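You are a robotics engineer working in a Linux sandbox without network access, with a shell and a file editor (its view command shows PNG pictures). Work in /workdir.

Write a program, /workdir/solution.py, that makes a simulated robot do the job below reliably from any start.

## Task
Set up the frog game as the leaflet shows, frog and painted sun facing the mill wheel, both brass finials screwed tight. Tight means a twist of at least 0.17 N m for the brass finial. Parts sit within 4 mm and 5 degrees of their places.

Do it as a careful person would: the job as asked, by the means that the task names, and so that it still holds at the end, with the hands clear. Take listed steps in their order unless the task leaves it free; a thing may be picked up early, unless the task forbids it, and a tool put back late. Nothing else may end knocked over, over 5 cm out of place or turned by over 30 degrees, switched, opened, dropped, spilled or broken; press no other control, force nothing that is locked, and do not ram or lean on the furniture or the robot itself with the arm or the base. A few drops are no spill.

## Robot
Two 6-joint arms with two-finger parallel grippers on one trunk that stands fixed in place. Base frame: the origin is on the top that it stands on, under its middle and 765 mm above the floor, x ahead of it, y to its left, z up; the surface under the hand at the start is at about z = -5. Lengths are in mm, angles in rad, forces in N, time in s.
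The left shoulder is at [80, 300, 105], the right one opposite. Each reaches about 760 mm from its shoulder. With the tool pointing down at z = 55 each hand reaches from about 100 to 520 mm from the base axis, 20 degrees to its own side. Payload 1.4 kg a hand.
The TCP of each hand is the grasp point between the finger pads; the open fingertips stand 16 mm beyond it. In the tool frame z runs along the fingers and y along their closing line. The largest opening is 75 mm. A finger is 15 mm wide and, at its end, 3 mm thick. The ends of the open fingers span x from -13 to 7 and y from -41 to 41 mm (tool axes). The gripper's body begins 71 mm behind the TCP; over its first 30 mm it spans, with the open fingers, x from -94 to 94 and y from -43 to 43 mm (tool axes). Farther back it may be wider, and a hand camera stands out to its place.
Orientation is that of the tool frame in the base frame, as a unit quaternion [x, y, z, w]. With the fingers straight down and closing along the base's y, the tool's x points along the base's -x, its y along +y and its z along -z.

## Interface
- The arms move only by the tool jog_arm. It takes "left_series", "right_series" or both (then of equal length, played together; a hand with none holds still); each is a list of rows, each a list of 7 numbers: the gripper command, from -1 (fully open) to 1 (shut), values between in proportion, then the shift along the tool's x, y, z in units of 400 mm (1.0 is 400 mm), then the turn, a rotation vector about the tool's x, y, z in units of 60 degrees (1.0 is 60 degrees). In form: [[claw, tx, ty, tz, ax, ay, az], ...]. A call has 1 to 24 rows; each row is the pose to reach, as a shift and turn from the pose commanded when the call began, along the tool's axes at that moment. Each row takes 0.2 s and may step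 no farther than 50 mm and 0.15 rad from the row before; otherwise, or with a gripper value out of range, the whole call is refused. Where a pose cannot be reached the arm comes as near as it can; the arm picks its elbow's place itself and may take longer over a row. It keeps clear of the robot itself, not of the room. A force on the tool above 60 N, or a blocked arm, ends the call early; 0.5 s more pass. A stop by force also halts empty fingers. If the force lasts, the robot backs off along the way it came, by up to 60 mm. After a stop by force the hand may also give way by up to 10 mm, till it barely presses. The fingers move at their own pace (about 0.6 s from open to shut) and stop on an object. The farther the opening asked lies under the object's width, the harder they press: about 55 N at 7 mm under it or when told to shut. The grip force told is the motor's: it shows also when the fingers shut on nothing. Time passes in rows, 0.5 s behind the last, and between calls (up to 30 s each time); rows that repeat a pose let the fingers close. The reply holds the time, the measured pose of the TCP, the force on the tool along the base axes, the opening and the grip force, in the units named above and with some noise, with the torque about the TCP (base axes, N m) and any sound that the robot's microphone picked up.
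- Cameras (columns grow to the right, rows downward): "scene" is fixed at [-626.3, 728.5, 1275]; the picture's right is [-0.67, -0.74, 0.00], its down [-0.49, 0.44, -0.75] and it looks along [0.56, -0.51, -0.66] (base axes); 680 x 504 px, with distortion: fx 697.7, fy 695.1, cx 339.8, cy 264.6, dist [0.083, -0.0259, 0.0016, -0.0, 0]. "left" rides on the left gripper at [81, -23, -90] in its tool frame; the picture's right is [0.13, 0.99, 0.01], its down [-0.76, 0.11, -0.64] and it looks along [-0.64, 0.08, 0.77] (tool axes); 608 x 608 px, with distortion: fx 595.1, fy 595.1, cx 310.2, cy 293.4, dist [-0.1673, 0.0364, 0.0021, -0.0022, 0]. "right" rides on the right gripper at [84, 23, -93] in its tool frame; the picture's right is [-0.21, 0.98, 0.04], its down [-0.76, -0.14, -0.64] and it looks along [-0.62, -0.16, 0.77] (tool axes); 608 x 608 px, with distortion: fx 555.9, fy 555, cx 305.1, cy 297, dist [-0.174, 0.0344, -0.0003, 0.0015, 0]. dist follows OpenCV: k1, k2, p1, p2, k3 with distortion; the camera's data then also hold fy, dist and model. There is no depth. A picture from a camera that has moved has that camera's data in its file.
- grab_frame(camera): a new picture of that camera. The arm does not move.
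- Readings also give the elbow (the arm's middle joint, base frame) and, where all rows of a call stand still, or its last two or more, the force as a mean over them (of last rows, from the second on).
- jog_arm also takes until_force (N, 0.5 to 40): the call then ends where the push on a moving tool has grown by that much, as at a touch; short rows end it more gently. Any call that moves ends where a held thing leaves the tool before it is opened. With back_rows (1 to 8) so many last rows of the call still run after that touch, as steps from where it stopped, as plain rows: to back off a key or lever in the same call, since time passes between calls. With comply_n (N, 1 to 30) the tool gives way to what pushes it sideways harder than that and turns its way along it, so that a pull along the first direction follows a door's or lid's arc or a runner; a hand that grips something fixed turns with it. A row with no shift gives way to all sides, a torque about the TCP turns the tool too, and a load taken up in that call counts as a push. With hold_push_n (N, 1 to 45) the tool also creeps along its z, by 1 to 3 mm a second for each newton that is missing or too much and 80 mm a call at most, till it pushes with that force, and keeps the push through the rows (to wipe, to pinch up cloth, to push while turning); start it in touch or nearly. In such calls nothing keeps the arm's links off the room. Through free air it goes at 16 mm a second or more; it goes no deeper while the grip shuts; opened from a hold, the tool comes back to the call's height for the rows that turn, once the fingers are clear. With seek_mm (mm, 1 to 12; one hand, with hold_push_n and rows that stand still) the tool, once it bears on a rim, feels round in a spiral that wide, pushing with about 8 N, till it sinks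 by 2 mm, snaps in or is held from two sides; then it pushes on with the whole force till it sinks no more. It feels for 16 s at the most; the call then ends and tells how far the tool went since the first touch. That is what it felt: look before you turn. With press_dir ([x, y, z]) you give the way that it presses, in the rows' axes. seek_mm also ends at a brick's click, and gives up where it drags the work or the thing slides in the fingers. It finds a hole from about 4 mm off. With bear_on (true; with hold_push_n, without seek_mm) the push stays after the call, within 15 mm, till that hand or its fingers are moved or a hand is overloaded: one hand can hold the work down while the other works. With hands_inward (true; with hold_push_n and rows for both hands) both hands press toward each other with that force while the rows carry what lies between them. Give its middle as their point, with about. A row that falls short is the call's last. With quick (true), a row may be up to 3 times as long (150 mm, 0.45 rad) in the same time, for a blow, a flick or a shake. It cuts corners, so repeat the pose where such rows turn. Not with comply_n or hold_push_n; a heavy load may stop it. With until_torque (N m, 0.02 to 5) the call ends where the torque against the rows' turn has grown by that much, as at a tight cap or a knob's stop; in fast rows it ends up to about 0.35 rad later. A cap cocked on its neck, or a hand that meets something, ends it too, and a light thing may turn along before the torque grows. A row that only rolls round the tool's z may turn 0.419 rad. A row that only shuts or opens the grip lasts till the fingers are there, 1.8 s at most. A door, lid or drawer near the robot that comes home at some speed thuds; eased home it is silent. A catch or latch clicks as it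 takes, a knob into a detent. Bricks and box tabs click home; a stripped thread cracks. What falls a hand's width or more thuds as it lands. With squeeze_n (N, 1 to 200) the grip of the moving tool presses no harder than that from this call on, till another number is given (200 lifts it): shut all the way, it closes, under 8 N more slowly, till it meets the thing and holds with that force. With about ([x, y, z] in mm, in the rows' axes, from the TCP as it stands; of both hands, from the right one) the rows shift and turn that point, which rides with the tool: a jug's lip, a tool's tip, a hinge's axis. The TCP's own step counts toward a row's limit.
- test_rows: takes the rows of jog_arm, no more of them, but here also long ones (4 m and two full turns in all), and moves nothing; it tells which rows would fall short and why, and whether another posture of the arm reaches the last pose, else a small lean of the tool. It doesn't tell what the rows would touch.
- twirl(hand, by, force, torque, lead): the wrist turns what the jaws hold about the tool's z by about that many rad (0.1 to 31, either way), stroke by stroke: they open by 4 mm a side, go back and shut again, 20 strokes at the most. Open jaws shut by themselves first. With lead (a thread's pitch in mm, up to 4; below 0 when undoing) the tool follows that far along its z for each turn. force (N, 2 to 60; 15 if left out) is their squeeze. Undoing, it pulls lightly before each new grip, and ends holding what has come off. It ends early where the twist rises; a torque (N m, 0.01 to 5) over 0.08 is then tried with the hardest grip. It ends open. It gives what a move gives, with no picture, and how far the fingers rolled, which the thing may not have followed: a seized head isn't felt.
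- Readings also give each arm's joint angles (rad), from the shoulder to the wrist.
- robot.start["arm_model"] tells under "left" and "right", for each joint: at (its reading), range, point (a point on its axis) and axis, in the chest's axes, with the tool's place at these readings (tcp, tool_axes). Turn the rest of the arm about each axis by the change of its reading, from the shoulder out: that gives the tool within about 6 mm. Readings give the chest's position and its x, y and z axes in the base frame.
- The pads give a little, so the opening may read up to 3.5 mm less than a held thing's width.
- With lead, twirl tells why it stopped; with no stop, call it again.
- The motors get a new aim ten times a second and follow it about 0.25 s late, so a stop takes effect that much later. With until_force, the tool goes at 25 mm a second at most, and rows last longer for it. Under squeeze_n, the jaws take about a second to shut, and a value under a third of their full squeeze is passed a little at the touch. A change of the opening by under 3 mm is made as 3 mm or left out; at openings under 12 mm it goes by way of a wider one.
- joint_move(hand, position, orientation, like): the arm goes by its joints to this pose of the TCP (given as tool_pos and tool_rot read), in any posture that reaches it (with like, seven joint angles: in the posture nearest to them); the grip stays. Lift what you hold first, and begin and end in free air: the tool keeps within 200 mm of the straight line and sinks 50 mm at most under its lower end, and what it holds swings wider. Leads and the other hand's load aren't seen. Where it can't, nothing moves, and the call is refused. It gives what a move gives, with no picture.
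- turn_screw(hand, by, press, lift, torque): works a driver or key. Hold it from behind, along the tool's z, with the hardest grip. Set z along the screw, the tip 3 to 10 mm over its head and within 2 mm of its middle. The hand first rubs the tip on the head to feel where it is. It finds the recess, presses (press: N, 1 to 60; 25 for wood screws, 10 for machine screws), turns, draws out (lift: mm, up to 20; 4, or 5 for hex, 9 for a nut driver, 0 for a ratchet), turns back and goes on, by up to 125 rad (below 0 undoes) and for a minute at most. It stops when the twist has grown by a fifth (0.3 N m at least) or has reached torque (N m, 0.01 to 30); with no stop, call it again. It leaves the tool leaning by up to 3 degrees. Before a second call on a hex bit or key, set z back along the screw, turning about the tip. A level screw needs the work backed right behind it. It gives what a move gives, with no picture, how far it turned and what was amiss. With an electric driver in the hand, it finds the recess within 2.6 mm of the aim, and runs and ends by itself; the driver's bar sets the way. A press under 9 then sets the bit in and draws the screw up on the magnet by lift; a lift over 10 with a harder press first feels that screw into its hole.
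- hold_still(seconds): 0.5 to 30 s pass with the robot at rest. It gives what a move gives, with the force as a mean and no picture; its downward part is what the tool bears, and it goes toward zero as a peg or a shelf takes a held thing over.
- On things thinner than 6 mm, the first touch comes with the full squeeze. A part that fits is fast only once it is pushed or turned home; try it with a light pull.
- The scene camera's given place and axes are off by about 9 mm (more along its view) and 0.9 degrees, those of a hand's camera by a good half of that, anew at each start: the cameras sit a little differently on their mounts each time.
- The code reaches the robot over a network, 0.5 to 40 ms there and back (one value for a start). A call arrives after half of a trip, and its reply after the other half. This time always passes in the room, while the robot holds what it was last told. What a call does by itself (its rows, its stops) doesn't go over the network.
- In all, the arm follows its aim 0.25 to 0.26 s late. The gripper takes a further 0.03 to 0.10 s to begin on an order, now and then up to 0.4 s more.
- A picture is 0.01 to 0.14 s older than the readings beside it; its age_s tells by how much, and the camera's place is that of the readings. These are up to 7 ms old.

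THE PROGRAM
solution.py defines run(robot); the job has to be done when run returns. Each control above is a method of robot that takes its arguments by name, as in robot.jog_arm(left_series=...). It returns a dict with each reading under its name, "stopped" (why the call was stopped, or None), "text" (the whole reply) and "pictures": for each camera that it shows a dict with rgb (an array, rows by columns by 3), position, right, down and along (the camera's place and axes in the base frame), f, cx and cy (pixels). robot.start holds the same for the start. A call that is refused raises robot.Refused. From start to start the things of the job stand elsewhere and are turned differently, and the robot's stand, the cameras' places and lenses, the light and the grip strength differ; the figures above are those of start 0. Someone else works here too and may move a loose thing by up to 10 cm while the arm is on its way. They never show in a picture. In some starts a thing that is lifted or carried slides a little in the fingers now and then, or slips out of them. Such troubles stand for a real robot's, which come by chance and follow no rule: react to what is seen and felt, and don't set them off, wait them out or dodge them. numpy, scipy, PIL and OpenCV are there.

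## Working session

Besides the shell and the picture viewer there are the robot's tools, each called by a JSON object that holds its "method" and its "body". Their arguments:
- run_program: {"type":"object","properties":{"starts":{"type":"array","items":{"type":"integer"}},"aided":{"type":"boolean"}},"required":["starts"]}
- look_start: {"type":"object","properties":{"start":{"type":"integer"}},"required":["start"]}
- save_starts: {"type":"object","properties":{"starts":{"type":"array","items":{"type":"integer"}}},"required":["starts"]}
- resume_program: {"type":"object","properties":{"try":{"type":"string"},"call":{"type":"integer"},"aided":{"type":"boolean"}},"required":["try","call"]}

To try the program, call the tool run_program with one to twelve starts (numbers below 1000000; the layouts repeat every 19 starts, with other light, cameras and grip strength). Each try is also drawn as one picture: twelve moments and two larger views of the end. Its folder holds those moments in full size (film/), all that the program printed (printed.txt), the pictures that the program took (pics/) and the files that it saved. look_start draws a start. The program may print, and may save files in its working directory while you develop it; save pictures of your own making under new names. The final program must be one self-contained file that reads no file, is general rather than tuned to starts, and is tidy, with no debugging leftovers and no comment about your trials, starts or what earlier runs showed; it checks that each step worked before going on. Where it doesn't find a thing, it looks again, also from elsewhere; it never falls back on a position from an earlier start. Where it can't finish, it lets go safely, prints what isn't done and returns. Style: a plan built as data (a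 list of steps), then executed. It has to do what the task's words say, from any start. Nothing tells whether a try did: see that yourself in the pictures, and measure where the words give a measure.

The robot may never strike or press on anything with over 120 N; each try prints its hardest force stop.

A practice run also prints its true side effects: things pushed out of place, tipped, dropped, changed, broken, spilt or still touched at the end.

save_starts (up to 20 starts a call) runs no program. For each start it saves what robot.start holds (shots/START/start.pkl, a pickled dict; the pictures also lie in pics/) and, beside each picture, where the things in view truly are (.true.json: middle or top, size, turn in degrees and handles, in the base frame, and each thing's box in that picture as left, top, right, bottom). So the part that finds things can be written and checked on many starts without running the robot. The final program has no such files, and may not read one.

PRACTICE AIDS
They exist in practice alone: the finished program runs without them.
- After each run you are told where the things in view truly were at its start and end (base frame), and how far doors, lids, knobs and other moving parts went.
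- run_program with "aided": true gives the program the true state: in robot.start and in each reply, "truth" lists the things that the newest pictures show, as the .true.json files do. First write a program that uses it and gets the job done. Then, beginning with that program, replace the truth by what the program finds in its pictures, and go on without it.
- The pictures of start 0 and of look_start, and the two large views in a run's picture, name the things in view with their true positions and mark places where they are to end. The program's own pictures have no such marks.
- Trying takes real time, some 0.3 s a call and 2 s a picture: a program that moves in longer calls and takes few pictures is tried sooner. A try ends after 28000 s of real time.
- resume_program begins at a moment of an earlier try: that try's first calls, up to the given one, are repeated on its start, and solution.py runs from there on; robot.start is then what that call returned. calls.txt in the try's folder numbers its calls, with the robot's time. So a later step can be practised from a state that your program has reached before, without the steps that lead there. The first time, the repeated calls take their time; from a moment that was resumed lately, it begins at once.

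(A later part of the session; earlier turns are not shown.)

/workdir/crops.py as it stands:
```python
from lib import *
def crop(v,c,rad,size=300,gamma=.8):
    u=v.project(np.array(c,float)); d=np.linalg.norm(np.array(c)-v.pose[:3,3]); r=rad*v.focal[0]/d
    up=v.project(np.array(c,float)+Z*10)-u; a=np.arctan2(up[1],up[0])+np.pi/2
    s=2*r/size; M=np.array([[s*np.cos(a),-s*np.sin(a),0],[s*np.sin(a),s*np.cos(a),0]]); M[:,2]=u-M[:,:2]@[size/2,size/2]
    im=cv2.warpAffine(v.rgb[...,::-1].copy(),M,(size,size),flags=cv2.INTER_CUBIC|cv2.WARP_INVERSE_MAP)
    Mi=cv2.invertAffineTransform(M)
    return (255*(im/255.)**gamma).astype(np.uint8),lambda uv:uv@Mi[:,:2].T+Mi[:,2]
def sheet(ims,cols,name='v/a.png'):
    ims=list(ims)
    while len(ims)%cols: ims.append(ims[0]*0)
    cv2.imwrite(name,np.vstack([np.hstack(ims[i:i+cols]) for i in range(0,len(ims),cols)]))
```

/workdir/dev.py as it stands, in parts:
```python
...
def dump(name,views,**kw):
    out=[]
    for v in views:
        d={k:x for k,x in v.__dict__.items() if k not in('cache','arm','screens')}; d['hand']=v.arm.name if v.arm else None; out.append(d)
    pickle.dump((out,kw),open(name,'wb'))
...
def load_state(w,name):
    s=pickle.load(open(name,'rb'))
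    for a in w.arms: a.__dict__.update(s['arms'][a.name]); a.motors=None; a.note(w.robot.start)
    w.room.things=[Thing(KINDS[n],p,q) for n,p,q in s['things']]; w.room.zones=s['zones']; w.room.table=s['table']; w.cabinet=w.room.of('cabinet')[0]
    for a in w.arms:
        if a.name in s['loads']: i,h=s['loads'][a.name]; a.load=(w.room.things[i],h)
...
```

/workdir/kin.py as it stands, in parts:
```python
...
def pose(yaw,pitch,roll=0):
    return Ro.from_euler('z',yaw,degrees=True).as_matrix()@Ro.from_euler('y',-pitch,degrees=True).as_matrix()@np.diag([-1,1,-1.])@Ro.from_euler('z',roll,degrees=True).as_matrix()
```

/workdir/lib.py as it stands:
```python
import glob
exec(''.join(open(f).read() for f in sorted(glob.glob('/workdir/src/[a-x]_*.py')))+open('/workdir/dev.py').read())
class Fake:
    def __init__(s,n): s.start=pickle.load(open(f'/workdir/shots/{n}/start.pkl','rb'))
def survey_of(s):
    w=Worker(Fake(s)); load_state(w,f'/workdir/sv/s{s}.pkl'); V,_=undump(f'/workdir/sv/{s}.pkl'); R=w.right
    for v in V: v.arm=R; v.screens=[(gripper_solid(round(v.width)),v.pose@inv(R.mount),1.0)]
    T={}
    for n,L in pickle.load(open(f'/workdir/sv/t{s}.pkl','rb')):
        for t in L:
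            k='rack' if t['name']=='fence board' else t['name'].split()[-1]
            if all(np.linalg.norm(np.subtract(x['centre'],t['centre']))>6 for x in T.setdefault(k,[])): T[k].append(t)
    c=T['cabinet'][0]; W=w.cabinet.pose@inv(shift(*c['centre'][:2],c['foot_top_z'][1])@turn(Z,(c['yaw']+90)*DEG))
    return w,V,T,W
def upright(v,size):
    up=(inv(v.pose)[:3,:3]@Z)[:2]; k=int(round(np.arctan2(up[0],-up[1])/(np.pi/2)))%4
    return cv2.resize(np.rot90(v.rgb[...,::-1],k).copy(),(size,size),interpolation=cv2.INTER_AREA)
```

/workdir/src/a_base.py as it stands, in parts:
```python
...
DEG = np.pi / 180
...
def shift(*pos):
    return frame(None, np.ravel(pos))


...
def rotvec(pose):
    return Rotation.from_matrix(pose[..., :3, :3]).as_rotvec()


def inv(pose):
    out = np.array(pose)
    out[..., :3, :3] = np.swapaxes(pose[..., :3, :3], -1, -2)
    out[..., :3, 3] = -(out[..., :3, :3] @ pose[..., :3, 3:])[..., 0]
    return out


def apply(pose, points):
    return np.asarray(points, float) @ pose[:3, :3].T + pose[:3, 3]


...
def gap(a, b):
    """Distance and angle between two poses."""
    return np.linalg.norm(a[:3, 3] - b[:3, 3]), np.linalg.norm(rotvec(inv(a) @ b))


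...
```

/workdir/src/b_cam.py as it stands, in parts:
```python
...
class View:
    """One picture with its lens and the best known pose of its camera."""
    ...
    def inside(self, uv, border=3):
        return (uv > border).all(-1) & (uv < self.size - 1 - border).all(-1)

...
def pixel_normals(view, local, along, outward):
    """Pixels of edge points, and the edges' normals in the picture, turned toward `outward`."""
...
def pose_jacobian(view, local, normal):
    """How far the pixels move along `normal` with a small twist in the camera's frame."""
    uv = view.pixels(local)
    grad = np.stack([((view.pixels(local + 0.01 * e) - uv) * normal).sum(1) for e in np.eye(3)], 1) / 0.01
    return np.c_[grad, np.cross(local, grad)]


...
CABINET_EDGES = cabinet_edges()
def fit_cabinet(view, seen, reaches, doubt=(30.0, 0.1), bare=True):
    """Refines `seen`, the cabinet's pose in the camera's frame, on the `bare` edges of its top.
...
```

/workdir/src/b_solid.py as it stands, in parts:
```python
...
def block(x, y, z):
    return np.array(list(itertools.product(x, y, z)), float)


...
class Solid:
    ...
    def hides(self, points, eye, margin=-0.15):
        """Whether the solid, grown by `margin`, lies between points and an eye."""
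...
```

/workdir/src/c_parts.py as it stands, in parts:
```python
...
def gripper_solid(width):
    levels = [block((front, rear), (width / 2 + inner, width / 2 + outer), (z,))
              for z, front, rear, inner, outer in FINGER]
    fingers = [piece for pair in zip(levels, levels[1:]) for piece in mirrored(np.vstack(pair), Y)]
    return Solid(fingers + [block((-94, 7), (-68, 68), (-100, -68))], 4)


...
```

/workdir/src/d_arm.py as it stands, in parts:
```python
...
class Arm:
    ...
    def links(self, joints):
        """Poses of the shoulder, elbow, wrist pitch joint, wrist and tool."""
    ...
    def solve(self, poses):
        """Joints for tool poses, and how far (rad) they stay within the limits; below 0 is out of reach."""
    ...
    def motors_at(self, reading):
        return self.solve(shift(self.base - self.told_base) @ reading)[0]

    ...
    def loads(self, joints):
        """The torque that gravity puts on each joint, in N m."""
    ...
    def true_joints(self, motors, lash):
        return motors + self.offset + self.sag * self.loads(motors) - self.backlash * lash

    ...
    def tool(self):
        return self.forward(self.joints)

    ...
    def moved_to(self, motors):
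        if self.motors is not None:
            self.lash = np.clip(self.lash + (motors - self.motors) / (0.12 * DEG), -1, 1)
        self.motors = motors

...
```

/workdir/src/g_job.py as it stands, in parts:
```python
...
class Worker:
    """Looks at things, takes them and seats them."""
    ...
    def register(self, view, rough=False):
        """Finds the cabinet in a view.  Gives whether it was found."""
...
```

{"method": "run_program", "body": {"starts": [5,7,10,11,13,15,16,17,18], "aided": true}}

```text
start 5: the program ran to its end; ended at 300 s after 144 calls; force stops 0; side effects: none; picture: runs/032_start5/film.png
truly, at the start (base frame, mm): frog game cabinet middle [441.0, -208.0, 29.0], turned -92.0 degrees; grooved post middle [265.0, 7.0, 77.0], turned 87.0 degrees; side fence middle [340.0, 124.0, 63.0], turned -93.0 degrees; mill fork middle [359.0, -395.0, 33.0], turned -92.0 degrees; arched bridge middle [136.0, -536.0, 23.0], turned -110.0 degrees; grooved post middle [405.0, 1.0, 77.0], turned -88.0 degrees; side fence middle [337.0, 64.0, 63.0], turned -93.0 degrees; mill fork middle [357.0, -455.0, 33.0], turned -92.0 degrees; arched bridge middle [314.0, -601.0, 15.0], turned -153.0 degrees; sun panel middle [343.0, 184.0, 76.0], turned 177.0 degrees; mill wheel middle [455.0, -513.0, 23.0], turned 138.0 degrees; brass frog middle [309.0, -403.0, 41.0], turned 174.0 degrees; brass finial middle [188.0, -378.0, 23.0], turned -100.0 degrees; brass finial middle [413.0, -382.0, 23.0], turned -24.0 degrees; unsealed sauce bottle middle [589.0, 276.0, 105.0], turned 25.0 degrees; frog board middle [346.0, -484.0, 15.0], turned -92.0 degrees
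truly, at the end (base frame, mm): frog game cabinet middle [441.0, -208.0, 29.0], turned -92.0 degrees; grooved post middle [265.0, 7.0, 77.0], turned 87.0 degrees; side fence middle [340.0, 124.0, 63.0], turned -93.0 degrees; mill fork middle [359.0, -395.0, 33.0], turned -92.0 degrees; arched bridge middle [136.0, -536.0, 23.0], turned -110.0 degrees; grooved post middle [405.0, 1.0, 77.0], turned -88.0 degrees; side fence middle [337.0, 64.0, 63.0], turned -93.0 degrees; mill fork middle [357.0, -455.0, 33.0], turned -92.0 degrees; arched bridge middle [314.0, -601.0, 15.0], turned -153.0 degrees; sun panel middle [343.0, 184.0, 76.0], turned 177.0 degrees; mill wheel middle [455.0, -513.0, 23.0], turned 138.0 degrees; brass frog middle [309.0, -403.0, 41.0], turned 174.0 degrees; brass finial middle [188.0, -378.0, 23.0], turned -100.0 degrees; brass finial middle [413.0, -382.0, 23.0], turned -24.0 degrees; capper bell middle [410.0, 484.0, 264.0], slid to -0.0 (shut 0.0, open 20.0); crown capper middle [410.0, 499.0, 183.0], turned -2.0 degrees
truly, parts that move: capper bell slides from 0 (shut) to 20 (open) mm: -0 at the start, -0 to -0 on the way, -0 at the end; capper lever turns from -80 (shut) to 20 (open) degrees: -80 at the start, -80 to -80 on the way, -80 at the end

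start 7: the program ran to its end; ended at 285 s after 142 calls; force stops 0; side effects: none; picture: runs/032_start7/film.png
truly, at the start (base frame, mm): frog game cabinet middle [451.0, -186.0, 27.0], turned -86.0 degrees; grooved post middle [274.0, 9.0, 75.0], turned 96.0 degrees; side fence middle [330.0, 136.0, 61.0], turned -84.0 degrees; mill fork middle [391.0, -381.0, 31.0], turned -94.0 degrees; arched bridge middle [253.0, -611.0, 13.0], turned -159.0 degrees; grooved post middle [414.0, 25.0, 75.0], turned 4.0 degrees; side fence middle [337.0, 77.0, 61.0], turned -84.0 degrees; mill fork middle [396.0, -441.0, 31.0], turned -95.0 degrees; arched bridge middle [405.0, -496.0, 13.0], turned -85.0 degrees; sun panel middle [324.0, 196.0, 74.0], turned -174.0 degrees; mill wheel middle [505.0, -570.0, 21.0], turned 165.0 degrees; brass frog middle [343.0, -593.0, 39.0], turned -127.0 degrees; brass finial middle [541.0, -477.0, 21.0], turned 175.0 degrees; brass finial middle [532.0, -417.0, 21.0], turned -178.0 degrees; unsealed sauce bottle middle [581.0, 368.0, 104.0], turned -12.0 degrees; fence board middle [334.0, 106.0, 16.0], turned -84.0 degrees
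truly, at the end (base frame, mm): frog game cabinet middle [451.0, -186.0, 27.0], turned -86.0 degrees; grooved post middle [274.0, 9.0, 75.0], turned 96.0 degrees; side fence middle [330.0, 136.0, 61.0], turned -84.0 degrees; mill fork middle [391.0, -381.0, 31.0], turned -94.0 degrees; arched bridge middle [253.0, -611.0, 13.0], turned -159.0 degrees; grooved post middle [414.0, 25.0, 75.0], turned 4.0 degrees; side fence middle [337.0, 77.0, 61.0], turned -84.0 degrees; mill fork middle [396.0, -441.0, 31.0], turned -95.0 degrees; arched bridge middle [405.0, -496.0, 13.0], turned -85.0 degrees; sun panel middle [324.0, 196.0, 74.0], turned -174.0 degrees; mill wheel middle [505.0, -570.0, 21.0], turned 165.0 degrees; brass finial middle [541.0, -477.0, 21.0], turned 175.0 degrees; brass finial middle [532.0, -417.0, 21.0], turned -178.0 degrees; frog board middle [388.0, -472.0, 13.0], turned -86.0 degrees
truly, parts that move: capper bell slides from 0 (shut) to 20 (open) mm: -0 at the start, -0 to -0 on the way, -0 at the end

start 10: the program ran to its end; ended at 267 s after 135 calls; force stops 0; side effects: none; picture: runs/032_start10/film.png
truly, at the start (base frame, mm): frog game cabinet middle [404.0, -251.0, 30.0], turned -94.0 degrees; grooved post middle [273.0, -46.0, 78.0], turned -91.0 degrees; side fence middle [344.0, 73.0, 64.0], turned -91.0 degrees; mill fork middle [315.0, -435.0, 34.0], turned -86.0 degrees; arched bridge middle [121.0, -635.0, 24.0], turned 140.0 degrees; grooved post middle [413.0, -48.0, 78.0], turned -176.0 degrees; side fence middle [343.0, 13.0, 64.0], turned -91.0 degrees; mill fork middle [311.0, -495.0, 34.0], turned -94.0 degrees; arched bridge middle [251.0, -641.0, 16.0], turned 138.0 degrees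; sun panel middle [345.0, 133.0, 77.0], turned -1.0 degrees; mill wheel middle [302.0, -552.0, 24.0], turned -94.0 degrees; brass frog middle [247.0, -422.0, 42.0], turned 112.0 degrees; brass finial middle [403.0, -590.0, 24.0], turned 21.0 degrees; crown capper middle [402.0, 456.0, 184.0], turned -4.0 degrees; unsealed sauce bottle middle [552.0, 213.0, 106.0], turned -37.0 degrees; frog board middle [299.0, -524.0, 16.0], turned -94.0 degrees
truly, at the end (base frame, mm): frog game cabinet middle [404.0, -251.0, 30.0], turned -94.0 degrees; grooved post middle [273.0, -46.0, 78.0], turned -91.0 degrees; side fence middle [344.0, 73.0, 64.0], turned -91.0 degrees; mill fork middle [315.0, -435.0, 34.0], turned -86.0 degrees; arched bridge middle [121.0, -635.0, 24.0], turned 140.0 degrees; grooved post middle [413.0, -48.0, 78.0], turned -176.0 degrees; side fence middle [343.0, 13.0, 64.0], turned -91.0 degrees; mill fork middle [311.0, -495.0, 34.0], turned -94.0 degrees; arched bridge middle [251.0, -641.0, 16.0], turned 138.0 degrees; sun panel middle [345.0, 133.0, 77.0], turned -1.0 degrees; mill wheel middle [302.0, -552.0, 24.0], turned -94.0 degrees; brass frog middle [247.0, -422.0, 42.0], turned 112.0 degrees; brass finial middle [403.0, -590.0, 24.0], turned 21.0 degrees; frog board middle [299.0, -524.0, 16.0], turned -94.0 degrees; fence board middle [344.0, 43.0, 19.0], turned -91.0 degrees
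truly, parts that move: capper bell slides from 0 (shut) to 20 (open) mm: -0 at the start, -0 to -0 on the way, -0 at the end

start 11: the program ran to its end; ended at 307 s after 145 calls; force stops 0; side effects: none; picture: runs/032_start11/film.png
truly, at the start (base frame, mm): frog game cabinet middle [424.0, -223.0, 21.0], turned -90.0 degrees; grooved post middle [263.0, -29.0, 69.0], turned 10.0 degrees; side fence middle [324.0, 95.0, 55.0], turned -86.0 degrees; mill fork middle [360.0, -429.0, 25.0], turned -88.0 degrees; arched bridge middle [161.0, -589.0, 15.0], turned 88.0 degrees; grooved post middle [403.0, -20.0, 69.0], turned 90.0 degrees; side fence middle [328.0, 35.0, 55.0], turned -86.0 degrees; mill fork middle [362.0, -511.0, 24.0], turned -7.0 degrees; arched bridge middle [307.0, -439.0, 7.0], turned -91.0 degrees; sun panel middle [331.0, 147.0, 65.0], turned 178.0 degrees; mill wheel middle [485.0, -604.0, 15.0], turned -96.0 degrees; brass frog middle [356.0, -573.0, 33.0], turned -106.0 degrees; brass finial middle [502.0, -424.0, 15.0], turned -60.0 degrees; brass finial middle [225.0, -403.0, 15.0], turned -132.0 degrees; unsealed sauce bottle middle [554.0, 317.0, 97.0], turned -55.0 degrees; crown capper middle [378.0, 482.0, 175.0], turned 0.0 degrees
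truly, at the end (base frame, mm): frog game cabinet middle [424.0, -223.0, 21.0], turned -90.0 degrees; grooved post middle [263.0, -29.0, 69.0], turned 10.0 degrees; side fence middle [324.0, 95.0, 55.0], turned -86.0 degrees; mill fork middle [360.0, -429.0, 25.0], turned -88.0 degrees; arched bridge middle [161.0, -589.0, 15.0], turned 88.0 degrees; grooved post middle [403.0, -20.0, 69.0], turned 90.0 degrees; side fence middle [328.0, 35.0, 55.0], turned -86.0 degrees; mill fork middle [362.0, -511.0, 24.0], turned -7.0 degrees; arched bridge middle [307.0, -439.0, 7.0], turned -91.0 degrees; sun panel middle [331.0, 147.0, 65.0], turned 178.0 degrees; mill wheel middle [485.0, -604.0, 15.0], turned -96.0 degrees; brass frog middle [356.0, -573.0, 33.0], turned -106.0 degrees; brass finial middle [502.0, -424.0, 15.0], turned -60.0 degrees; brass finial middle [225.0, -403.0, 15.0], turned -132.0 degrees; crown capper middle [378.0, 482.0, 175.0], turned 0.0 degrees; frog board middle [352.0, -519.0, 7.0], turned -89.0 degrees
truly, parts that move: capper bell slides from 0 (shut) to 20 (open) mm: -0 at the start, -0 to -0 on the way, -0 at the end

start 13: the program ran to its end; ended at 278 s after 138 calls; force stops 0; side effects: none; picture: runs/032_start13/film.png
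truly, at the start (base frame, mm): frog game cabinet middle [437.0, -263.0, 23.0], turned -87.0 degrees; grooved post middle [264.0, -73.0, 70.0], turned -75.0 degrees; side fence middle [310.0, 58.0, 56.0], turned -79.0 degrees; mill fork middle [370.0, -463.0, 27.0], turned -88.0 degrees; arched bridge middle [173.0, -671.0, 16.0], turned 112.0 degrees; grooved post middle [401.0, -47.0, 70.0], turned 7.0 degrees; side fence middle [321.0, -1.0, 56.0], turned -79.0 degrees; mill fork middle [372.0, -523.0, 27.0], turned -88.0 degrees; arched bridge middle [420.0, -647.0, 9.0], turned 46.0 degrees; sun panel middle [299.0, 117.0, 69.0], turned -169.0 degrees; mill wheel middle [505.0, -637.0, 17.0], turned -16.0 degrees; brass frog middle [234.0, -441.0, 34.0], turned -80.0 degrees; brass finial middle [445.0, -491.0, 17.0], turned 147.0 degrees; brass finial middle [382.0, -580.0, 17.0], turned 41.0 degrees; crown capper middle [351.0, 432.0, 177.0], turned 2.0 degrees; capper bell middle [352.0, 417.0, 257.0], slid to -0.0 (shut 0.0, open 20.0)
truly, at the end (base frame, mm): frog game cabinet middle [437.0, -263.0, 23.0], turned -87.0 degrees; grooved post middle [264.0, -73.0, 70.0], turned -75.0 degrees; side fence middle [310.0, 58.0, 56.0], turned -79.0 degrees; mill fork middle [370.0, -463.0, 27.0], turned -88.0 degrees; arched bridge middle [173.0, -671.0, 16.0], turned 112.0 degrees; grooved post middle [401.0, -47.0, 70.0], turned 7.0 degrees; side fence middle [321.0, -1.0, 56.0], turned -79.0 degrees; mill fork middle [372.0, -523.0, 27.0], turned -88.0 degrees; arched bridge middle [420.0, -647.0, 9.0], turned 46.0 degrees; sun panel middle [299.0, 117.0, 69.0], turned -169.0 degrees; mill wheel middle [505.0, -637.0, 17.0], turned -16.0 degrees; brass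 frog middle [234.0, -441.0, 34.0], turned -80.0 degrees; brass finial middle [445.0, -491.0, 17.0], turned 147.0 degrees; brass finial middle [382.0, -580.0, 17.0], turned 41.0 degrees; capper bell middle [352.0, 417.0, 257.0], slid to -0.0 (shut 0.0, open 20.0); crown capper middle [351.0, 432.0, 177.0], turned 2.0 degrees
truly, parts that move: capper bell slides from 0 (shut) to 20 (open) mm: -0 at the start, -0 to -0 on the way, -0 at the end; capper lever turns from -80 (shut) to 20 (open) degrees: -80 at the start, -80 to -80 on the way, -80 at the end

start 15: the program ran to its end; ended at 278 s after 139 calls; force stops 0; side effects: none; picture: runs/032_start15/film.png
truly, at the start (base frame, mm): frog game cabinet middle [449.0, -294.0, 23.0], turned -86.0 degrees; grooved post middle [257.0, -77.0, 70.0], turned 94.0 degrees; side fence middle [318.0, 47.0, 56.0], turned -86.0 degrees; mill fork middle [386.0, -488.0, 27.0], turned -86.0 degrees; arched bridge middle [248.0, -648.0, 25.0], turned -73.0 degrees; grooved post middle [396.0, -68.0, 70.0], turned 94.0 degrees; side fence middle [322.0, -12.0, 56.0], turned -86.0 degrees; mill fork middle [390.0, -548.0, 27.0], turned -86.0 degrees; arched bridge middle [530.0, -506.0, 9.0], turned -105.0 degrees; sun panel middle [315.0, 107.0, 69.0], turned -176.0 degrees; mill wheel middle [470.0, -636.0, 16.0], turned 103.0 degrees; brass frog middle [321.0, -516.0, 34.0], turned 107.0 degrees; brass finial middle [268.0, -433.0, 8.0], turned 63.0 degrees; brass finial middle [444.0, -465.0, 17.0], turned 36.0 degrees; unsealed sauce bottle middle [522.0, 270.0, 99.0], turned -40.0 degrees; crown capper middle [351.0, 407.0, 177.0], turned 4.0 degrees
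truly, at the end (base frame, mm): frog game cabinet middle [449.0, -294.0, 23.0], turned -86.0 degrees; grooved post middle [257.0, -77.0, 70.0], turned 94.0 degrees; side fence middle [318.0, 47.0, 56.0], turned -86.0 degrees; mill fork middle [386.0, -488.0, 27.0], turned -86.0 degrees; grooved post middle [396.0, -68.0, 70.0], turned 94.0 degrees; side fence middle [322.0, -12.0, 56.0], turned -86.0 degrees; arched bridge middle [530.0, -506.0, 9.0], turned -105.0 degrees; sun panel middle [315.0, 107.0, 69.0], turned -176.0 degrees; mill wheel middle [470.0, -636.0, 16.0], turned 103.0 degrees; brass frog middle [321.0, -516.0, 34.0], turned 107.0 degrees; brass finial middle [268.0, -433.0, 8.0], turned 63.0 degrees; brass finial middle [444.0, -465.0, 17.0], turned 36.0 degrees; capper bell middle [352.0, 392.0, 257.0], slid to -0.0 (shut 0.0, open 20.0); crown capper middle [351.0, 407.0, 177.0], turned 4.0 degrees; fence board middle [321.0, 18.0, 11.0], turned -86.0 degrees; frog board middle [381.0, -578.0, 8.0], turned -86.0 degrees
truly, parts that move: capper bell slides from 0 (shut) to 20 (open) mm: -0 at the start, -0 to -0 on the way, -0 at the end

start 16: the program ran to its end; ended at 288 s after 143 calls; force stops 0; side effects: none; picture: runs/032_start16/film.png
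truly, at the start (base frame, mm): frog game cabinet middle [445.0, -173.0, 21.0], turned -86.0 degrees; grooved post middle [316.0, 16.0, 69.0], turned 5.0 degrees; side fence middle [366.0, 145.0, 55.0], turned -81.0 degrees; mill fork middle [393.0, -386.0, 25.0], turned -87.0 degrees; arched bridge middle [212.0, -555.0, 4.0], turned -171.0 degrees; grooved post middle [454.0, 37.0, 69.0], turned -76.0 degrees; side fence middle [375.0, 86.0, 55.0], turned -81.0 degrees; mill fork middle [396.0, -446.0, 25.0], turned 93.0 degrees; arched bridge middle [322.0, -408.0, 16.0], turned -61.0 degrees; sun panel middle [358.0, 205.0, 68.0], turned -171.0 degrees; mill wheel middle [534.0, -531.0, 15.0], turned 113.0 degrees; brass frog middle [225.0, -385.0, 33.0], turned -158.0 degrees; brass finial middle [574.0, -453.0, 6.0], turned -2.0 degrees; brass finial middle [455.0, -430.0, 15.0], turned -24.0 degrees; unsealed sauce bottle middle [514.0, 344.0, 97.0], turned 21.0 degrees; fence board middle [371.0, 116.0, 10.0], turned -81.0 degrees
truly, at the end (base frame, mm): frog game cabinet middle [445.0, -173.0, 21.0], turned -86.0 degrees; grooved post middle [316.0, 16.0, 69.0], turned 5.0 degrees; side fence middle [366.0, 145.0, 55.0], turned -81.0 degrees; mill fork middle [393.0, -386.0, 25.0], turned -87.0 degrees; arched bridge middle [212.0, -555.0, 4.0], turned -171.0 degrees; grooved post middle [454.0, 37.0, 69.0], turned -76.0 degrees; side fence middle [375.0, 86.0, 55.0], turned -81.0 degrees; mill fork middle [396.0, -446.0, 25.0], turned 93.0 degrees; arched bridge middle [322.0, -408.0, 16.0], turned -61.0 degrees; sun panel middle [358.0, 205.0, 68.0], turned -171.0 degrees; mill wheel middle [534.0, -531.0, 15.0], turned 113.0 degrees; brass frog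 middle [225.0, -385.0, 33.0], turned -158.0 degrees; brass finial middle [574.0, -453.0, 6.0], turned -2.0 degrees; brass finial middle [455.0, -430.0, 15.0], turned -24.0 degrees; capper bell middle [375.0, 494.0, 256.0], slid to -0.0 (shut 0.0, open 20.0); crown capper middle [374.0, 509.0, 175.0], turned 3.0 degrees
truly, parts that move: capper bell slides from 0 (shut) to 20 (open) mm: -0 at the start, -0 to -0 on the way, -0 at the end

start 17: the program ran to its end; ended at 277 s after 140 calls; force stops 0; side effects: none; picture: runs/032_start17/film.png
truly, at the start (base frame, mm): frog game cabinet middle [427.0, -287.0, 26.0], turned -93.0 degrees; grooved post middle [275.0, -32.0, 73.0], turned -12.0 degrees; side fence middle [369.0, 71.0, 59.0], turned -102.0 degrees; mill fork middle [349.0, -467.0, 30.0], turned -103.0 degrees; arched bridge middle [153.0, -640.0, 9.0], turned -116.0 degrees; grooved post middle [412.0, -62.0, 73.0], turned 78.0 degrees; side fence middle [356.0, 12.0, 59.0], turned -102.0 degrees; mill fork middle [335.0, -504.0, 29.0], turned -74.0 degrees; arched bridge middle [483.0, -533.0, 12.0], turned -154.0 degrees; sun panel middle [382.0, 129.0, 72.0], turned -12.0 degrees; mill wheel middle [417.0, -649.0, 20.0], turned -164.0 degrees; brass frog middle [225.0, -431.0, 37.0], turned 175.0 degrees; brass finial middle [422.0, -486.0, 20.0], turned -129.0 degrees; brass finial middle [377.0, -545.0, 20.0], turned 16.0 degrees; crown capper middle [426.0, 425.0, 180.0], turned -4.0 degrees; capper bell middle [425.0, 410.0, 260.0], slid to -0.0 (shut 0.0, open 20.0)
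truly, at the end (base frame, mm): frog game cabinet middle [427.0, -287.0, 26.0], turned -93.0 degrees; grooved post middle [275.0, -32.0, 73.0], turned -12.0 degrees; side fence middle [369.0, 71.0, 59.0], turned -102.0 degrees; mill fork middle [349.0, -467.0, 30.0], turned -103.0 degrees; arched bridge middle [153.0, -640.0, 9.0], turned -116.0 degrees; grooved post middle [412.0, -62.0, 73.0], turned 78.0 degrees; side fence middle [356.0, 12.0, 59.0], turned -102.0 degrees; mill fork middle [335.0, -504.0, 29.0], turned -74.0 degrees; arched bridge middle [483.0, -533.0, 12.0], turned -154.0 degrees; sun panel middle [382.0, 129.0, 72.0], turned -12.0 degrees; mill wheel middle [417.0, -649.0, 20.0], turned -164.0 degrees; brass frog middle [225.0, -431.0, 37.0], turned 175.0 degrees; brass finial middle [422.0, -486.0, 20.0], turned -129.0 degrees; brass finial middle [377.0, -545.0, 20.0], turned 16.0 degrees; capper bell middle [425.0, 410.0, 260.0], slid to -0.0 (shut 0.0, open 20.0); crown capper middle [426.0, 425.0, 180.0], turned -4.0 degrees
truly, parts that move: capper bell slides from 0 (shut) to 20 (open) mm: -0 at the start, -0 to -0 on the way, -0 at the end

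start 18: the program ran to its end; ended at 295 s after 144 calls; force stops 0; side effects: none; picture: runs/032_start18/film.png
truly, at the start (base frame, mm): frog game cabinet middle [455.0, -252.0, 30.0], turned -85.0 degrees; grooved post middle [268.0, -50.0, 77.0], turned -85.0 degrees; side fence middle [327.0, 76.0, 63.0], turned -85.0 degrees; mill fork middle [429.0, -445.0, 33.0], turned 81.0 degrees; arched bridge middle [225.0, -605.0, 13.0], turned 171.0 degrees; grooved post middle [408.0, -37.0, 77.0], turned 95.0 degrees; side fence middle [332.0, 16.0, 63.0], turned -85.0 degrees; mill fork middle [408.0, -519.0, 34.0], turned -85.0 degrees; arched bridge middle [349.0, -545.0, 16.0], turned -11.0 degrees; sun panel middle [322.0, 136.0, 76.0], turned -175.0 degrees; mill wheel middle [400.0, -646.0, 24.0], turned 69.0 degrees; brass frog middle [566.0, -575.0, 41.0], turned 5.0 degrees; brass finial middle [350.0, -471.0, 24.0], turned 3.0 degrees; brass finial middle [294.0, -442.0, 24.0], turned 154.0 degrees; unsealed sauce bottle middle [533.0, 349.0, 106.0], turned 20.0 degrees; crown capper middle [342.0, 447.0, 184.0], turned 5.0 degrees
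truly, at the end (base frame, mm): frog game cabinet middle [455.0, -252.0, 30.0], turned -85.0 degrees; grooved post middle [268.0, -50.0, 77.0], turned -85.0 degrees; side fence middle [327.0, 76.0, 63.0], turned -85.0 degrees; mill fork middle [429.0, -445.0, 33.0], turned 81.0 degrees; arched bridge middle [225.0, -605.0, 13.0], turned 171.0 degrees; grooved post middle [408.0, -37.0, 77.0], turned 95.0 degrees; side fence middle [332.0, 16.0, 63.0], turned -85.0 degrees; mill fork middle [408.0, -519.0, 34.0], turned -85.0 degrees; arched bridge middle [349.0, -545.0, 16.0], turned -11.0 degrees; sun panel middle [322.0, 136.0, 76.0], turned -175.0 degrees; mill wheel middle [400.0, -646.0, 24.0], turned 69.0 degrees; brass frog middle [566.0, -575.0, 41.0], turned 5.0 degrees; brass finial middle [350.0, -471.0, 24.0], turned 3.0 degrees; brass finial middle [294.0, -442.0, 24.0], turned 154.0 degrees; crown capper middle [342.0, 447.0, 184.0], turned 5.0 degrees; frog board middle [400.0, -550.0, 15.0], turned -85.0 degrees
```

```bash
cd /workdir && for s in 5 7 10 11 13 15 16 17 18; do d=runs/032_start$s; mv $d/survey.pkl sv/$s.pkl; cp $d/s0.pkl sv/s$s.pkl; cp $d/truths.pkl sv/t$s.pkl; grep -h -E 'calibrated|!|cut short' $d/log.txt | cut -c1-170; done; ls runs/032_start5; tail -5 runs/032_start5/log.txt | cut -c1-400
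```

```text
calibrated 24 [0.30 0.82 0.16 0.49 0.58 0.18 0.17 0.10 0.94 1.21 0.97 1.09 0.54 1.83 0.76 1.32 1.15 1.32 0.41 0.78 1.00 0.28 0.92 1.04]
calibrated 23 [0.73 1.57 0.69 1.32 0.31 0.55 0.78 0.38 0.51 0.75 0.63 0.82 3.41 0.77 0.60 1.17 0.32 1.72 0.65 0.59 0.32 0.27 1.22]
calibrated 24 [1.47 0.51 0.25 0.24 0.81 0.55 0.44 0.69 0.82 0.19 0.62 0.67 0.08 0.66 0.37 0.79 0.72 0.42 2.16 0.69 0.49 0.60 1.21 0.60]
calibrated 22 [0.76 1.08 0.31 0.71 0.85 0.37 1.05 0.90 0.60 1.22 0.51 0.46 0.63 0.50 5.16 18.0 3.19 0.75 1.28 0.84 0.67 0.90]
calibrated 23 [0.53 0.51 0.86 0.97 0.91 0.53 0.58 0.80 1.11 0.46 0.41 0.66 0.56 0.37 0.53 0.52 1.31 0.76 0.35 1.19 1.34 0.30 0.44]
calibrated 23 [0.30 0.39 0.24 1.66 15.0 0.52 1.24 0.30 0.63 0.29 0.44 0.69 1.14 0.51 0.68 0.51 1.05 0.78 0.51 0.27 0.20 0.16 0.84]
calibrated 24 [0.52 5.95 0.46 0.91 0.87 0.35 0.43 1.69 0.47 0.85 0.10 1.88 2.40 0.57 2.77 0.46 0.71 0.85 0.61 0.36 0.75 4.92 0.99 0.87]
calibrated 24 [0.33 0.35 0.41 0.63 1.20 0.53 0.31 0.39 0.57 0.41 0.09 1.82 0.25 0.29 0.38 0.70 0.71 3.38 0.83 0.78 0.27 1.01 1.10 0.27]
calibrated 24 [0.60 0.94 0.67 0.79 1.00 0.53 0.34 0.36 0.54 1.21 0.38 0.47 0.80 0.16 0.18 0.94 4.27 3.57 0.16 0.47 0.52 0.42 0.89 0.43]
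calls.txt
film
film.png
log.txt
pics
printed.txt
s0.pkl
solution.py
truths.pkl
([-0.35 -0.22 0.13 0.37 1.05 3.28] [-0.00 0.01 -0.07 -0.22 -0.66 1.71] [0.11 0.02 -0.01 0.02 0.03 0.04] [0.29 -0.12 0.17] [5.78 0.55 -0.91]) ([0.15 0.05 -0.25 -3.04 0.92 -1.06] [0.00 0.03 -0.04 0.30 0.90 0.14] [0.06 0.01 -0.02 -0.00 0.06 0.04] [0.03 -0.43 0.19] [-5.78 -0.37 0.91])
t 123.45 66
survey 30 569 [341.0 47.0 14.0 2.00]
t 255.08 143
STATE s0.pkl call 144
```

```bash
cd /workdir && cat > t18.py <<'E'
from mfit import *
import lib
for s in map(int,sys.argv[1:]):
    w,V,T,W=survey_of(s); R=w.right; lib.LOG=open('/dev/null','w'); print('start',s,'sag',R.sag/DEG,'lash',R.backlash/DEG)
    for i,v in enumerate(V):
        if w.register(v):
            seen,agree,shown=fit_cabinet(v,inv(v.on_cabinet),(3,2,2))
            if agree<130: continue
            true=w.cabinet.pose@inv(seen); tool=true@inv(R.mount); q=R.solve(tool)[0]; q0=R.true_joints(v.joints,v.lash)
            print(i,int(agree),shown,'miss %.1f'%gap(v.pose@seen,w.cabinet.pose)[0],'dq',(q-q0)/DEG,'load',R.loads(q0)[1:],'lash',v.lash.round().astype(int))
E
python3 t18.py 11 16 15
```

```text
start 11 sag [-0.   -0.    0.03 -0.09 -1.02  1.02] lash [0.14 0.01 0.   0.01 0.02 0.05]
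0 245 451 miss 2.6 dq [ 0.15  0.    0.07 -0.29  0.74  0.18] load [ 4.32  5.03 -0.04  0.27 -0.06] lash [ 1  1  1 -1 -1  1]
1 389 455 miss 2.7 dq [ 0.06  0.06 -0.05 -0.38 -0.11  0.24] load [ 6.    4.79 -0.27 -0.24  0.06] lash [ 1  1 -1  1  1 -1]
5 378 516 miss 0.7 dq [-0.14  0.    0.06  0.04 -0.05  0.11] load [ 4.95  5.85  0.78  0.18 -0.06] lash [ 1 -1  0 -1  1  1]
6 184 190 miss 0.7 dq [ 0.21  0.08  0.05 -0.02  0.35  0.09] load [ 5.81  5.21  0.3  -0.13  0.02] lash [1 1 0 1 1 0]
9 574 749 miss 2.5 dq [ 0.53 -0.11  0.47 -0.39  0.85  0.33] load [ 1.97  5.13  0.33  0.1  -0.02] lash [1 0 1 0 0 0]
10 238 301 miss 0.6 dq [ 0.11  0.01  0.05  0.07  0.08 -0.21] load [ 5.08  5.86  0.83 -0.16  0.06] lash [-1  1  1 -1  1 -1]
12 146 156 miss 1.8 dq [-0.35  0.53 -0.59  0.57 -0.58 -0.07] load [ 8.04  5.46  0.5   0.18 -0.04] lash [-1  1  0 -1 -1  0]
15 628 791 miss 5.0 dq [-0.64 -0.05  0.38 -0.15 -1.24 -0.26] load [ 0.67  5.53  0.67 -0.09  0.04] lash [ 1 -1  1  1  1  0]
16 399 406 miss 4.6 dq [ 1.08 -0.76  0.23 -0.1   0.62  0.59] load [-0.99  5.17  0.61 -0.14  0.04] lash [ 1 -1  1  1  1  1]
21 428 594 miss 1.3 dq [-0.03  0.02 -0.01  0.12  0.24 -0.03] load [ 5.98  5.83  0.77  0.19 -0.06] lash [ 1  0  0 -1 -1  0]
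22 264 272 miss 4.4 dq [-0.16 -0.75  0.35 -0.46 -0.13 -0.24] load [-1.57  5.01  0.65  0.02 -0.04] lash [ 1 -1  1  1  1  0]
25 344 804 miss 4.2 dq [ 0.47  0.27  0.12 -0.07  1.11  0.32] load [ 5.88  5.11  0.24  0.14 -0.02] lash [1 0 0 1 1 1]
27 279 332 miss 1.1 dq [ 0.05  0.13 -0.23  0.14 -0.11  0.08] load [ 7.11  5.2   0.34  0.05 -0.02] lash [-1  1 -1  0 -1  1]
28 625 793 miss 1.1 dq [0.56 0.22 0.14 0.01 0.76 0.17] load [ 5.05  5.37  0.54 -0.   -0.03] lash [ 1  0  0 -1  1 -1]
start 16 sag [-0.    0.02  0.15 -0.21 -0.73  0.69] lash [0.09 0.03 0.02 0.03 0.02 0.05]
0 563 804 miss 2.3 dq [ 0.2  -0.06  0.18 -0.16  0.64  0.2 ] load [ 4.41  5.44  0.43  0.19 -0.04] lash [ 1  1 -1  0 -1  0]
5 370 374 miss 0.9 dq [-0.26  0.11 -0.17  0.24 -0.33 -0.1 ] load [ 7.08  5.12  0.32  0.12 -0.03] lash [ 1  0 -1  1  1 -1]
6 290 303 miss 1.4 dq [0.56 0.18 0.14 0.07 0.71 0.6 ] load [ 5.96  5.12  0.2  -0.14  0.02] lash [ 1 -1  0  1  0 -1]
7 542 804 miss 3.7 dq [-0.49  0.14  0.11 -0.25 -0.88 -0.29] load [ 2.81  5.25  0.35 -0.08  0.02] lash [-1 -1  0  0 -1 -1]
14 332 410 miss 3.0 dq [ 0.06 -0.9   0.49 -0.28  0.11  0.14] load [-1.02  5.19  0.6  -0.14  0.04] lash [-1  0  0  1 -1 -1]
15 420 501 miss 0.8 dq [ 0.3  -0.14  0.2  -0.04  0.37  0.18] load [ 7.32  5.36  0.6   0.09 -0.04] lash [ 0  0 -1 -1  0  1]
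18 449 663 miss 1.9 dq [-0.16 -0.23  0.37 -0.33  0.08  0.04] load [ 0.1   5.17  0.43  0.19 -0.04] lash [ 1 -1  0  1  0  1]
22 258 364 miss 1.2 dq [ 0.11  0.06 -0.16  0.18 -0.02  0.15] load [ 7.13  5.48  0.65 -0.08  0.04] lash [ 1  0 -1 -1 -1  1]
23 414 487 miss 1.0 dq [ 0.06 -0.08  0.14 -0.04 -0.03  0.13] load [ 7.51  5.28  0.67  0.1  -0.04] lash [-1  1 -1  1 -1  1]
24 199 200 miss 1.6 dq [-0.34 -0.22  0.26 -0.32 -0.51 -0.16] load [ 0.67  5.51  0.61  0.02 -0.04] lash [1 0 0 0 1 0]
28 287 320 miss 1.6 dq [ 0.25 -0.11  0.33 -0.27  0.56  0.34] load [ 5.99  5.26  0.3  -0.04  0.02] lash [ 0  1  0  1 -1 -1]
start 15 sag [-0.   -0.01  0.05 -0.09 -0.79  0.7 ] lash [0.14 0.02 0.01 0.01 0.02 0.03]
1 295 404 miss 0.9 dq [ 0.04  0.09 -0.23  0.15  0.31  0.02] load [ 5.18  4.98  0.    0.32 -0.07] lash [ 1  1  1 -1  0  1]
2 199 338 miss 0.6 dq [-0.03 -0.03  0.06 -0.02 -0.14  0.06] load [ 4.98  6.03  0.96  0.05 -0.06] lash [ 1 -1  0 -1  1  0]
4 475 639 miss 2.1 dq [ 0.63 -0.08  0.4  -0.29  0.81  0.46] load [ 2.54  5.03  0.35  0.1  -0.02] lash [-1 -1  1 -1  1  1]
8 149 346 miss 0.9 dq [ 0.22  0.34 -0.4   0.32  0.48  0.04] load [ 9.03  5.13  0.38  0.2  -0.04] lash [ 1  1 -1 -1 -1 -1]
10 692 804 miss 3.4 dq [-0.34 -0.07  0.11  0.07 -0.7  -0.09] load [ 3.31  5.14  0.36 -0.09  0.02] lash [-1 -1  1  0  1 -1]
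13 135 139 miss 0.9 dq [ 0.86 -0.13  0.32 -0.16  0.71  0.78] load [ 1.51  4.98  0.34 -0.11  0.02] lash [ 0 -1  1  1 -1 -1]
16 418 419 miss 0.9 dq [-0.05 -0.32  0.22 -0.09 -0.12 -0.02] load [ 1.29  4.87  0.65  0.11 -0.04] lash [ 1  1 -1 -1 -1 -1]
20 359 463 miss 0.7 dq [-0.07  0.05 -0.06  0.13  0.02  0.03] load [ 6.39  5.34  0.48  0.25 -0.06] lash [ 0 -1  1 -1  0  1]
21 243 454 miss 4.0 dq [ 0.6   0.53  0.45 -0.09  0.93  0.31] load [ 6.32  5.12  0.34  0.08 -0.02] lash [ 1  1 -1  1  1  1]
24 291 334 miss 4.8 dq [ 1.25 -1.01  0.49 -0.3   0.67  0.78] load [-1.66  4.84  0.66  0.03 -0.05] lash [ 1 -1  1  1  1  1]
26 181 199 miss 2.2 dq [ 0.05  0.15 -0.13  0.13 -0.29  0.1 ] load [ 9.    5.05  0.31  0.21 -0.04] lash [ 1  1 -1  1  0  1]
27 444 804 miss 1.3 dq [ 0.37  0.2   0.21 -0.06  0.64  0.11] load [ 8.08  4.98  0.33  0.08 -0.02] lash [ 1 -1  1  1  1  0]
29 439 776 miss 2.2 dq [ 0.53 -0.12  0.35 -0.22  0.69  0.47] load [ 1.05  4.88  0.27  0.07 -0.02] lash [ 1 -1  1  1  0  1]
```

```bash
cd /workdir && ls runs/032_start5/pics | head -8; ls runs/032_start5/pics | wc -l; head -c 600 runs/032_start5/pics/$(ls runs/032_start5/pics | grep json | sed -n 5p); sed -n 1,8p runs/032_start5/calls.txt | cut -c1-300
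```

```text
000_left.json
000_left.png
000_right.json
000_right.png
000_scene.json
000_scene.png
009_right.json
009_right.png
116
{"position": [249.0, 133.0, 284.2], "right": [-0.19, 0.5977, -0.7789], "down": [0.7604, 0.5914, 0.2682], "along": [0.6209, -0.5413, -0.5668], "f": 557.8, "cx": 291.1, "cy": 304.5, "fy": 557.4, "dist": [-0.1831, 0.0475, -0.0003, 0.002, 0], "model": "radial", "age_s": 0.042}1 1.4 s jog_arm
2 3.7 s jog_arm
3 5.6 s jog_arm
4 10.3 s jog_arm
5 11.0 s jog_arm
6 12.8 s jog_arm
7 12.8 s grab_frame
8 17.5 s jog_arm
```

```bash
cd /workdir && cat > t19.py <<'E'
from mfit import *
import lib, json, os
lib.LOG=open('/dev/null','w')
def info_of(view,seen):
    points,outward,kind=CABINET_EDGES; local=apply(seen,points)
    uv,normal=pixel_normals(view,local,np.cross(Z,outward)@seen[:3,:3].T,outward@seen[:3,:3].T)
    shown=view.inside(uv)&(local[:,2]>30)
    for solid,pose,m in view.screens: shown[shown]=~solid.hides(apply(inv(pose)@view.pose,local[shown]),apply(inv(pose),view.pose[:3,3]),1.5)
    J=pose_jacobian(view,local,normal)[shown]; return J.T@J
for s in map(int,sys.argv[1:]):
    d=sorted(glob.glob(f'runs/03[012]_start{s}'))[-1]
    w=Worker(Fake(s)); load_state(w,f'sv/s{s}.pkl'); out=[]
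    for f in sorted(glob.glob(d+'/pics/*.json'))[3:]:
        p=json.load(open(f)); p['rgb']=cv2.imread(f[:-4]+'png')[...,::-1]; a=w.right if 'right' in f else w.left
        v=View(p,a); m=a.motors_at(v.told@inv(a.told_mount)); a.moved_to(m); v.pose=a.tool@a.mount; v.screens=[(gripper_solid(75),a.tool,1.)]
        if not (w.register(v) or w.register(v,True)): continue
        seen,agree,shown=fit_cabinet(v,inv(v.on_cabinet),(3,2,2))
        if agree>100: out.append(dict(arm=a.name,f=f,m=m,lash=a.lash,seen=seen,agree=agree,shown=shown,info=info_of(v,seen)))
    pickle.dump(out,open(f'sv/c{s}.pkl','wb')); print(s,len(out),flush=True)
E
export OMP_NUM_THREADS=1 OPENBLAS_NUM_THREADS=1; (python3 t19.py 0 1 2 3 4 5 6 7 8 9 & python3 t19.py 10 11 12 13 14 15 16 17 18; wait) | tr '\n' ';'
```

```text
10 39;0 37;1 36;11 39;2 41;12 38;3 39;13 37;4 41;14 40;5 37;15 40;6 37;16 38;7 39;17 40;8 39;18 40;9 39;
```

```bash
cd /workdir && cat > t20.py <<'E'
from lib import *
# linear analysis: residual twist (camera frame) against features; evidence maximised over hyper-parameters
def adj(P):
    R=P[:3,:3]; return np.block([[R,np.cross(P[:3,3],R.T).T],[np.zeros((3,3)),R]])
DATA=[]
for s in range(19):
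    w=Worker(Fake(s)); load_state(w,f'sv/s{s}.pkl'); C=[c for c in pickle.load(open(f'sv/c{s}.pkl','rb')) if c['arm']=='right' and c['agree']>.55*c['shown']]; a=w.right
    rows=[]
    for c in C:
        q=c['m']+a.offset; L=a.links(q); cam=L[-1]@a.mount; pred=inv(cam)@w.cabinet.pose; d=pred@inv(c['seen']); r=np.r_[d[:3,3],rotvec(d)]
        fr=[shift(a.base),L[0],L[1],L[2],L[3],L[3]]; ax=[2,1,1,1,0,2]; A=[adj(inv(cam)@f) for f in fr]
        J=np.stack([A[j][:,3+ax[j]] for j in range(6)],1)*DEG
        rows.append(dict(r=r,J=J,A=A,q=q,load=a.loads(q),lash=c['lash'],cab=adj(pred),cov=np.linalg.inv(c['info']),f=c['f'],seen=c['seen']))
    DATA.append(rows)
pickle.dump(DATA,open('sv/lin.pkl','wb'))
E
python3 t20.py; cat > t21.py <<'E'
import numpy as np,pickle,sys
from scipy.optimize import minimize
from scipy.linalg import block_diag,cho_factor,cho_solve
np.set_printoptions(precision=2,suppress=True,linewidth=200)
DEG=np.pi/180; DATA=pickle.load(open('sv/lin.pkl','rb'))
def groups(R):
    st=lambda f:np.concatenate([np.reshape(f(x),(6,-1)) for x in R]); G={}
    for j in range(6):
        for n,f in dict(sag=lambda x:x['load'][j],play=lambda x:np.tanh(x['load'][j]/[1,.5,.5,.1,.05,.03][j]),lash=lambda x:x['lash'][j],gain=lambda x:x['q'][j],
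                        ecc=lambda x:np.array([np.sin(x['q'][j]),np.cos(x['q'][j])]),ecc2=lambda x:np.array([np.sin(2*x['q'][j]),np.cos(2*x['q'][j])])).items():
            if j==0 and n in('sag','play'): continue
            F=st(lambda x:np.outer(x['J'][:,j],f(x))); G[n,j]=F@F.T
        G['noise',j]=block_diag(*[np.outer(x['J'][:,j],x['J'][:,j]) for x in R])
        F=st(lambda x:x['A'][j][:,:3]); G['len',j]=F@F.T
        F=st(lambda x:x['A'][j][:,3:]*DEG); G['skew',j]=F@F.T
    G['px',0]=block_diag(*[x['cov'] for x in R])
    F=np.c_[st(lambda x:x['J']*2),st(lambda x:x['cab'][:,[0,1,2,5]]*[10,10,10,.02]),st(lambda x:np.diag([1,1,1,.005,.005,.005]))]
    return G,F@F.T+np.diag(np.tile([.01]*3+[1e-8]*3,len(R))),st(lambda x:x['r'])[:,0]
def run(kinds,DATA,it=60):
    P=[groups(R) for R in DATA]; keys=[k for k in P[0][0] if k[0] in kinds or k in kinds]; S=np.tile([1,1,1,300,300,300],99)
    P=[(np.array([G[k] for k in keys])*np.outer(S[:len(r)],S[:len(r)]),K0*np.outer(S[:len(r)],S[:len(r)]),r*S[:len(r)]) for G,K0,r in P]
    def f(x):
        v=np.exp(2*x); tot=0; g=0
        for G,K0,r in P:
            K=K0+np.tensordot(v,G,1); Ki=np.linalg.inv(K); a=Ki@r; tot+=.5*r@a+.5*np.linalg.slogdet(K)[1]; g=g+v*(G.reshape(len(v),-1)@(Ki-np.outer(a,a)).ravel())
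        return tot,g
    o=minimize(f,np.log([3 if k[0]=='px' else .2 for k in keys]),jac=True,method='L-BFGS-B',bounds=[(-6,3)]*len(keys),options=dict(maxiter=it)); sd=dict(zip(keys,np.exp(o.x)))
    E=[];M=[]
    for (G,K0,r),R in zip(P,DATA):
        Ki=np.linalg.inv(K0+np.tensordot(np.exp(2*o.x),G,1)); a=Ki@r; M.append([])
        for i,x in enumerate(R):
            k=slice(6*i,6*i+6); e=np.linalg.solve(Ki[k,k],a[k]); M[-1].append(e@a[k]); e=e/S[:6]; E.append([np.linalg.norm(e[:3]+np.cross(e[3:],[0,0,d])) for d in(130,330)])
    print('nll %.0f'%o.fun,'LOO at 130/330mm: median',np.median(E,0),'p90',np.percentile(E,90,0),'p98',np.percentile(E,98,0))
    for n in dict.fromkeys(k[0] for k in keys): print('  ',n,np.array([sd.get((n,j),0) for j in range(6)]))
    return M
if __name__=='__main__':
    ALL=['sag','play','lash','gain','ecc','ecc2','noise','len','skew','px']
    M=run(ALL,DATA); print(sum(map(len,M)),[ (x['f'][5:],int(m)) for R,ms in zip(DATA,M) for x,m in zip(R,ms) if m>30])
    DATA=[[x for x,m in zip(R,ms) if m<30] for R,ms in zip(DATA,M)]; pickle.dump(DATA,open('sv/lin2.pkl','wb'))
    run(ALL,DATA); run(['sag','lash','noise','px'],DATA)
E
time python3 t21.py
```

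```text
nll 1750 LOO at 130/330mm: median [0.63 0.83] p90 [1.62 2.09] p98 [3.59 4.54]
   lash [0.09 0.   0.   0.04 0.02 0.  ]
   gain [0.11 1.65 0.01 0.03 0.47 0.01]
   ecc [0.07 0.13 0.01 0.03 0.07 0.  ]
   ecc2 [0.02 0.94 0.   0.01 0.04 0.  ]
   noise [0.17 0.13 0.   0.12 0.08 0.07]
   len [0.19 0.42 0.05 0.05 0.06 0.06]
   skew [0.69 0.05 0.02 0.11 0.09 0.09]
   sag [0.   0.14 0.04 0.27 1.33 0.19]
   play [0.   0.34 0.15 0.11 0.1  0.03]
   px [1.5 0.  0.  0.  0.  0. ]
540 [('031_start2/pics/149_right.json', 40), ('030_start4/pics/056_right.json', 38), ('031_start8/pics/041_right.json', 146), ('031_start8/pics/049_right.json', 931), ('031_start8/pics/052_right.json', 64), ('031_start8/pics/062_right.json', 30), ('031_start8/pics/064_right.json', 34), ('031_start8/pics/071_right.json', 65), ('031_start8/pics/074_right.json', 81), ('031_start8/pics/078_right.json', 44), ('031_start8/pics/104_right.json', 124), ('031_start8/pics/146_right.json', 126), ('031_start8/pics/165_right.json', 46), ('031_start9/pics/066_right.json', 34), ('031_start9/pics/071_right.json', 145), ('032_start11/pics/060_right.json', 61), ('032_start11/pics/062_right.json', 201), ('031_start12/pics/065_right.json', 37)]
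nll 6 LOO at 130/330mm: median [0.55 0.7 ] p90 [1.19 1.49] p98 [1.8  2.33]
   lash [0.1  0.   0.   0.01 0.04 0.02]
   gain [0.01 0.04 0.05 0.04 0.03 0.01]
   ecc [0.01 0.03 0.03 0.03 0.02 0.  ]
   ecc2 [0.04 0.01 0.01 0.01 0.11 0.  ]
   noise [0.07 0.09 0.   0.04 0.06 0.04]
   len [0.19 0.27 0.06 0.1  0.08 0.08]
   skew [0.7  0.05 0.05 0.08 0.04 0.04]
   sag [0.   0.03 0.09 0.25 0.24 0.14]
   play [0.   0.26 0.13 0.1  0.09 0.04]
   px [0.8 0.  0.  0.  0.  0. ]
nll 1994 LOO at 130/330mm: median [0.95 1.38] p90 [1.86 2.67] p98 [3.44 4.  ]
   lash [0.06 0.02 0.01 0.01 0.01 0.04]
   noise [0.15 0.16 0.03 0.08 0.23 0.11]
   sag [0.   0.04 0.14 0.24 1.1  1.14]
   px [1.94 0.   0.   0.   0.   0.  ]
real	0m15.447s
user	0m30.044s
sys	0m0.305s
```

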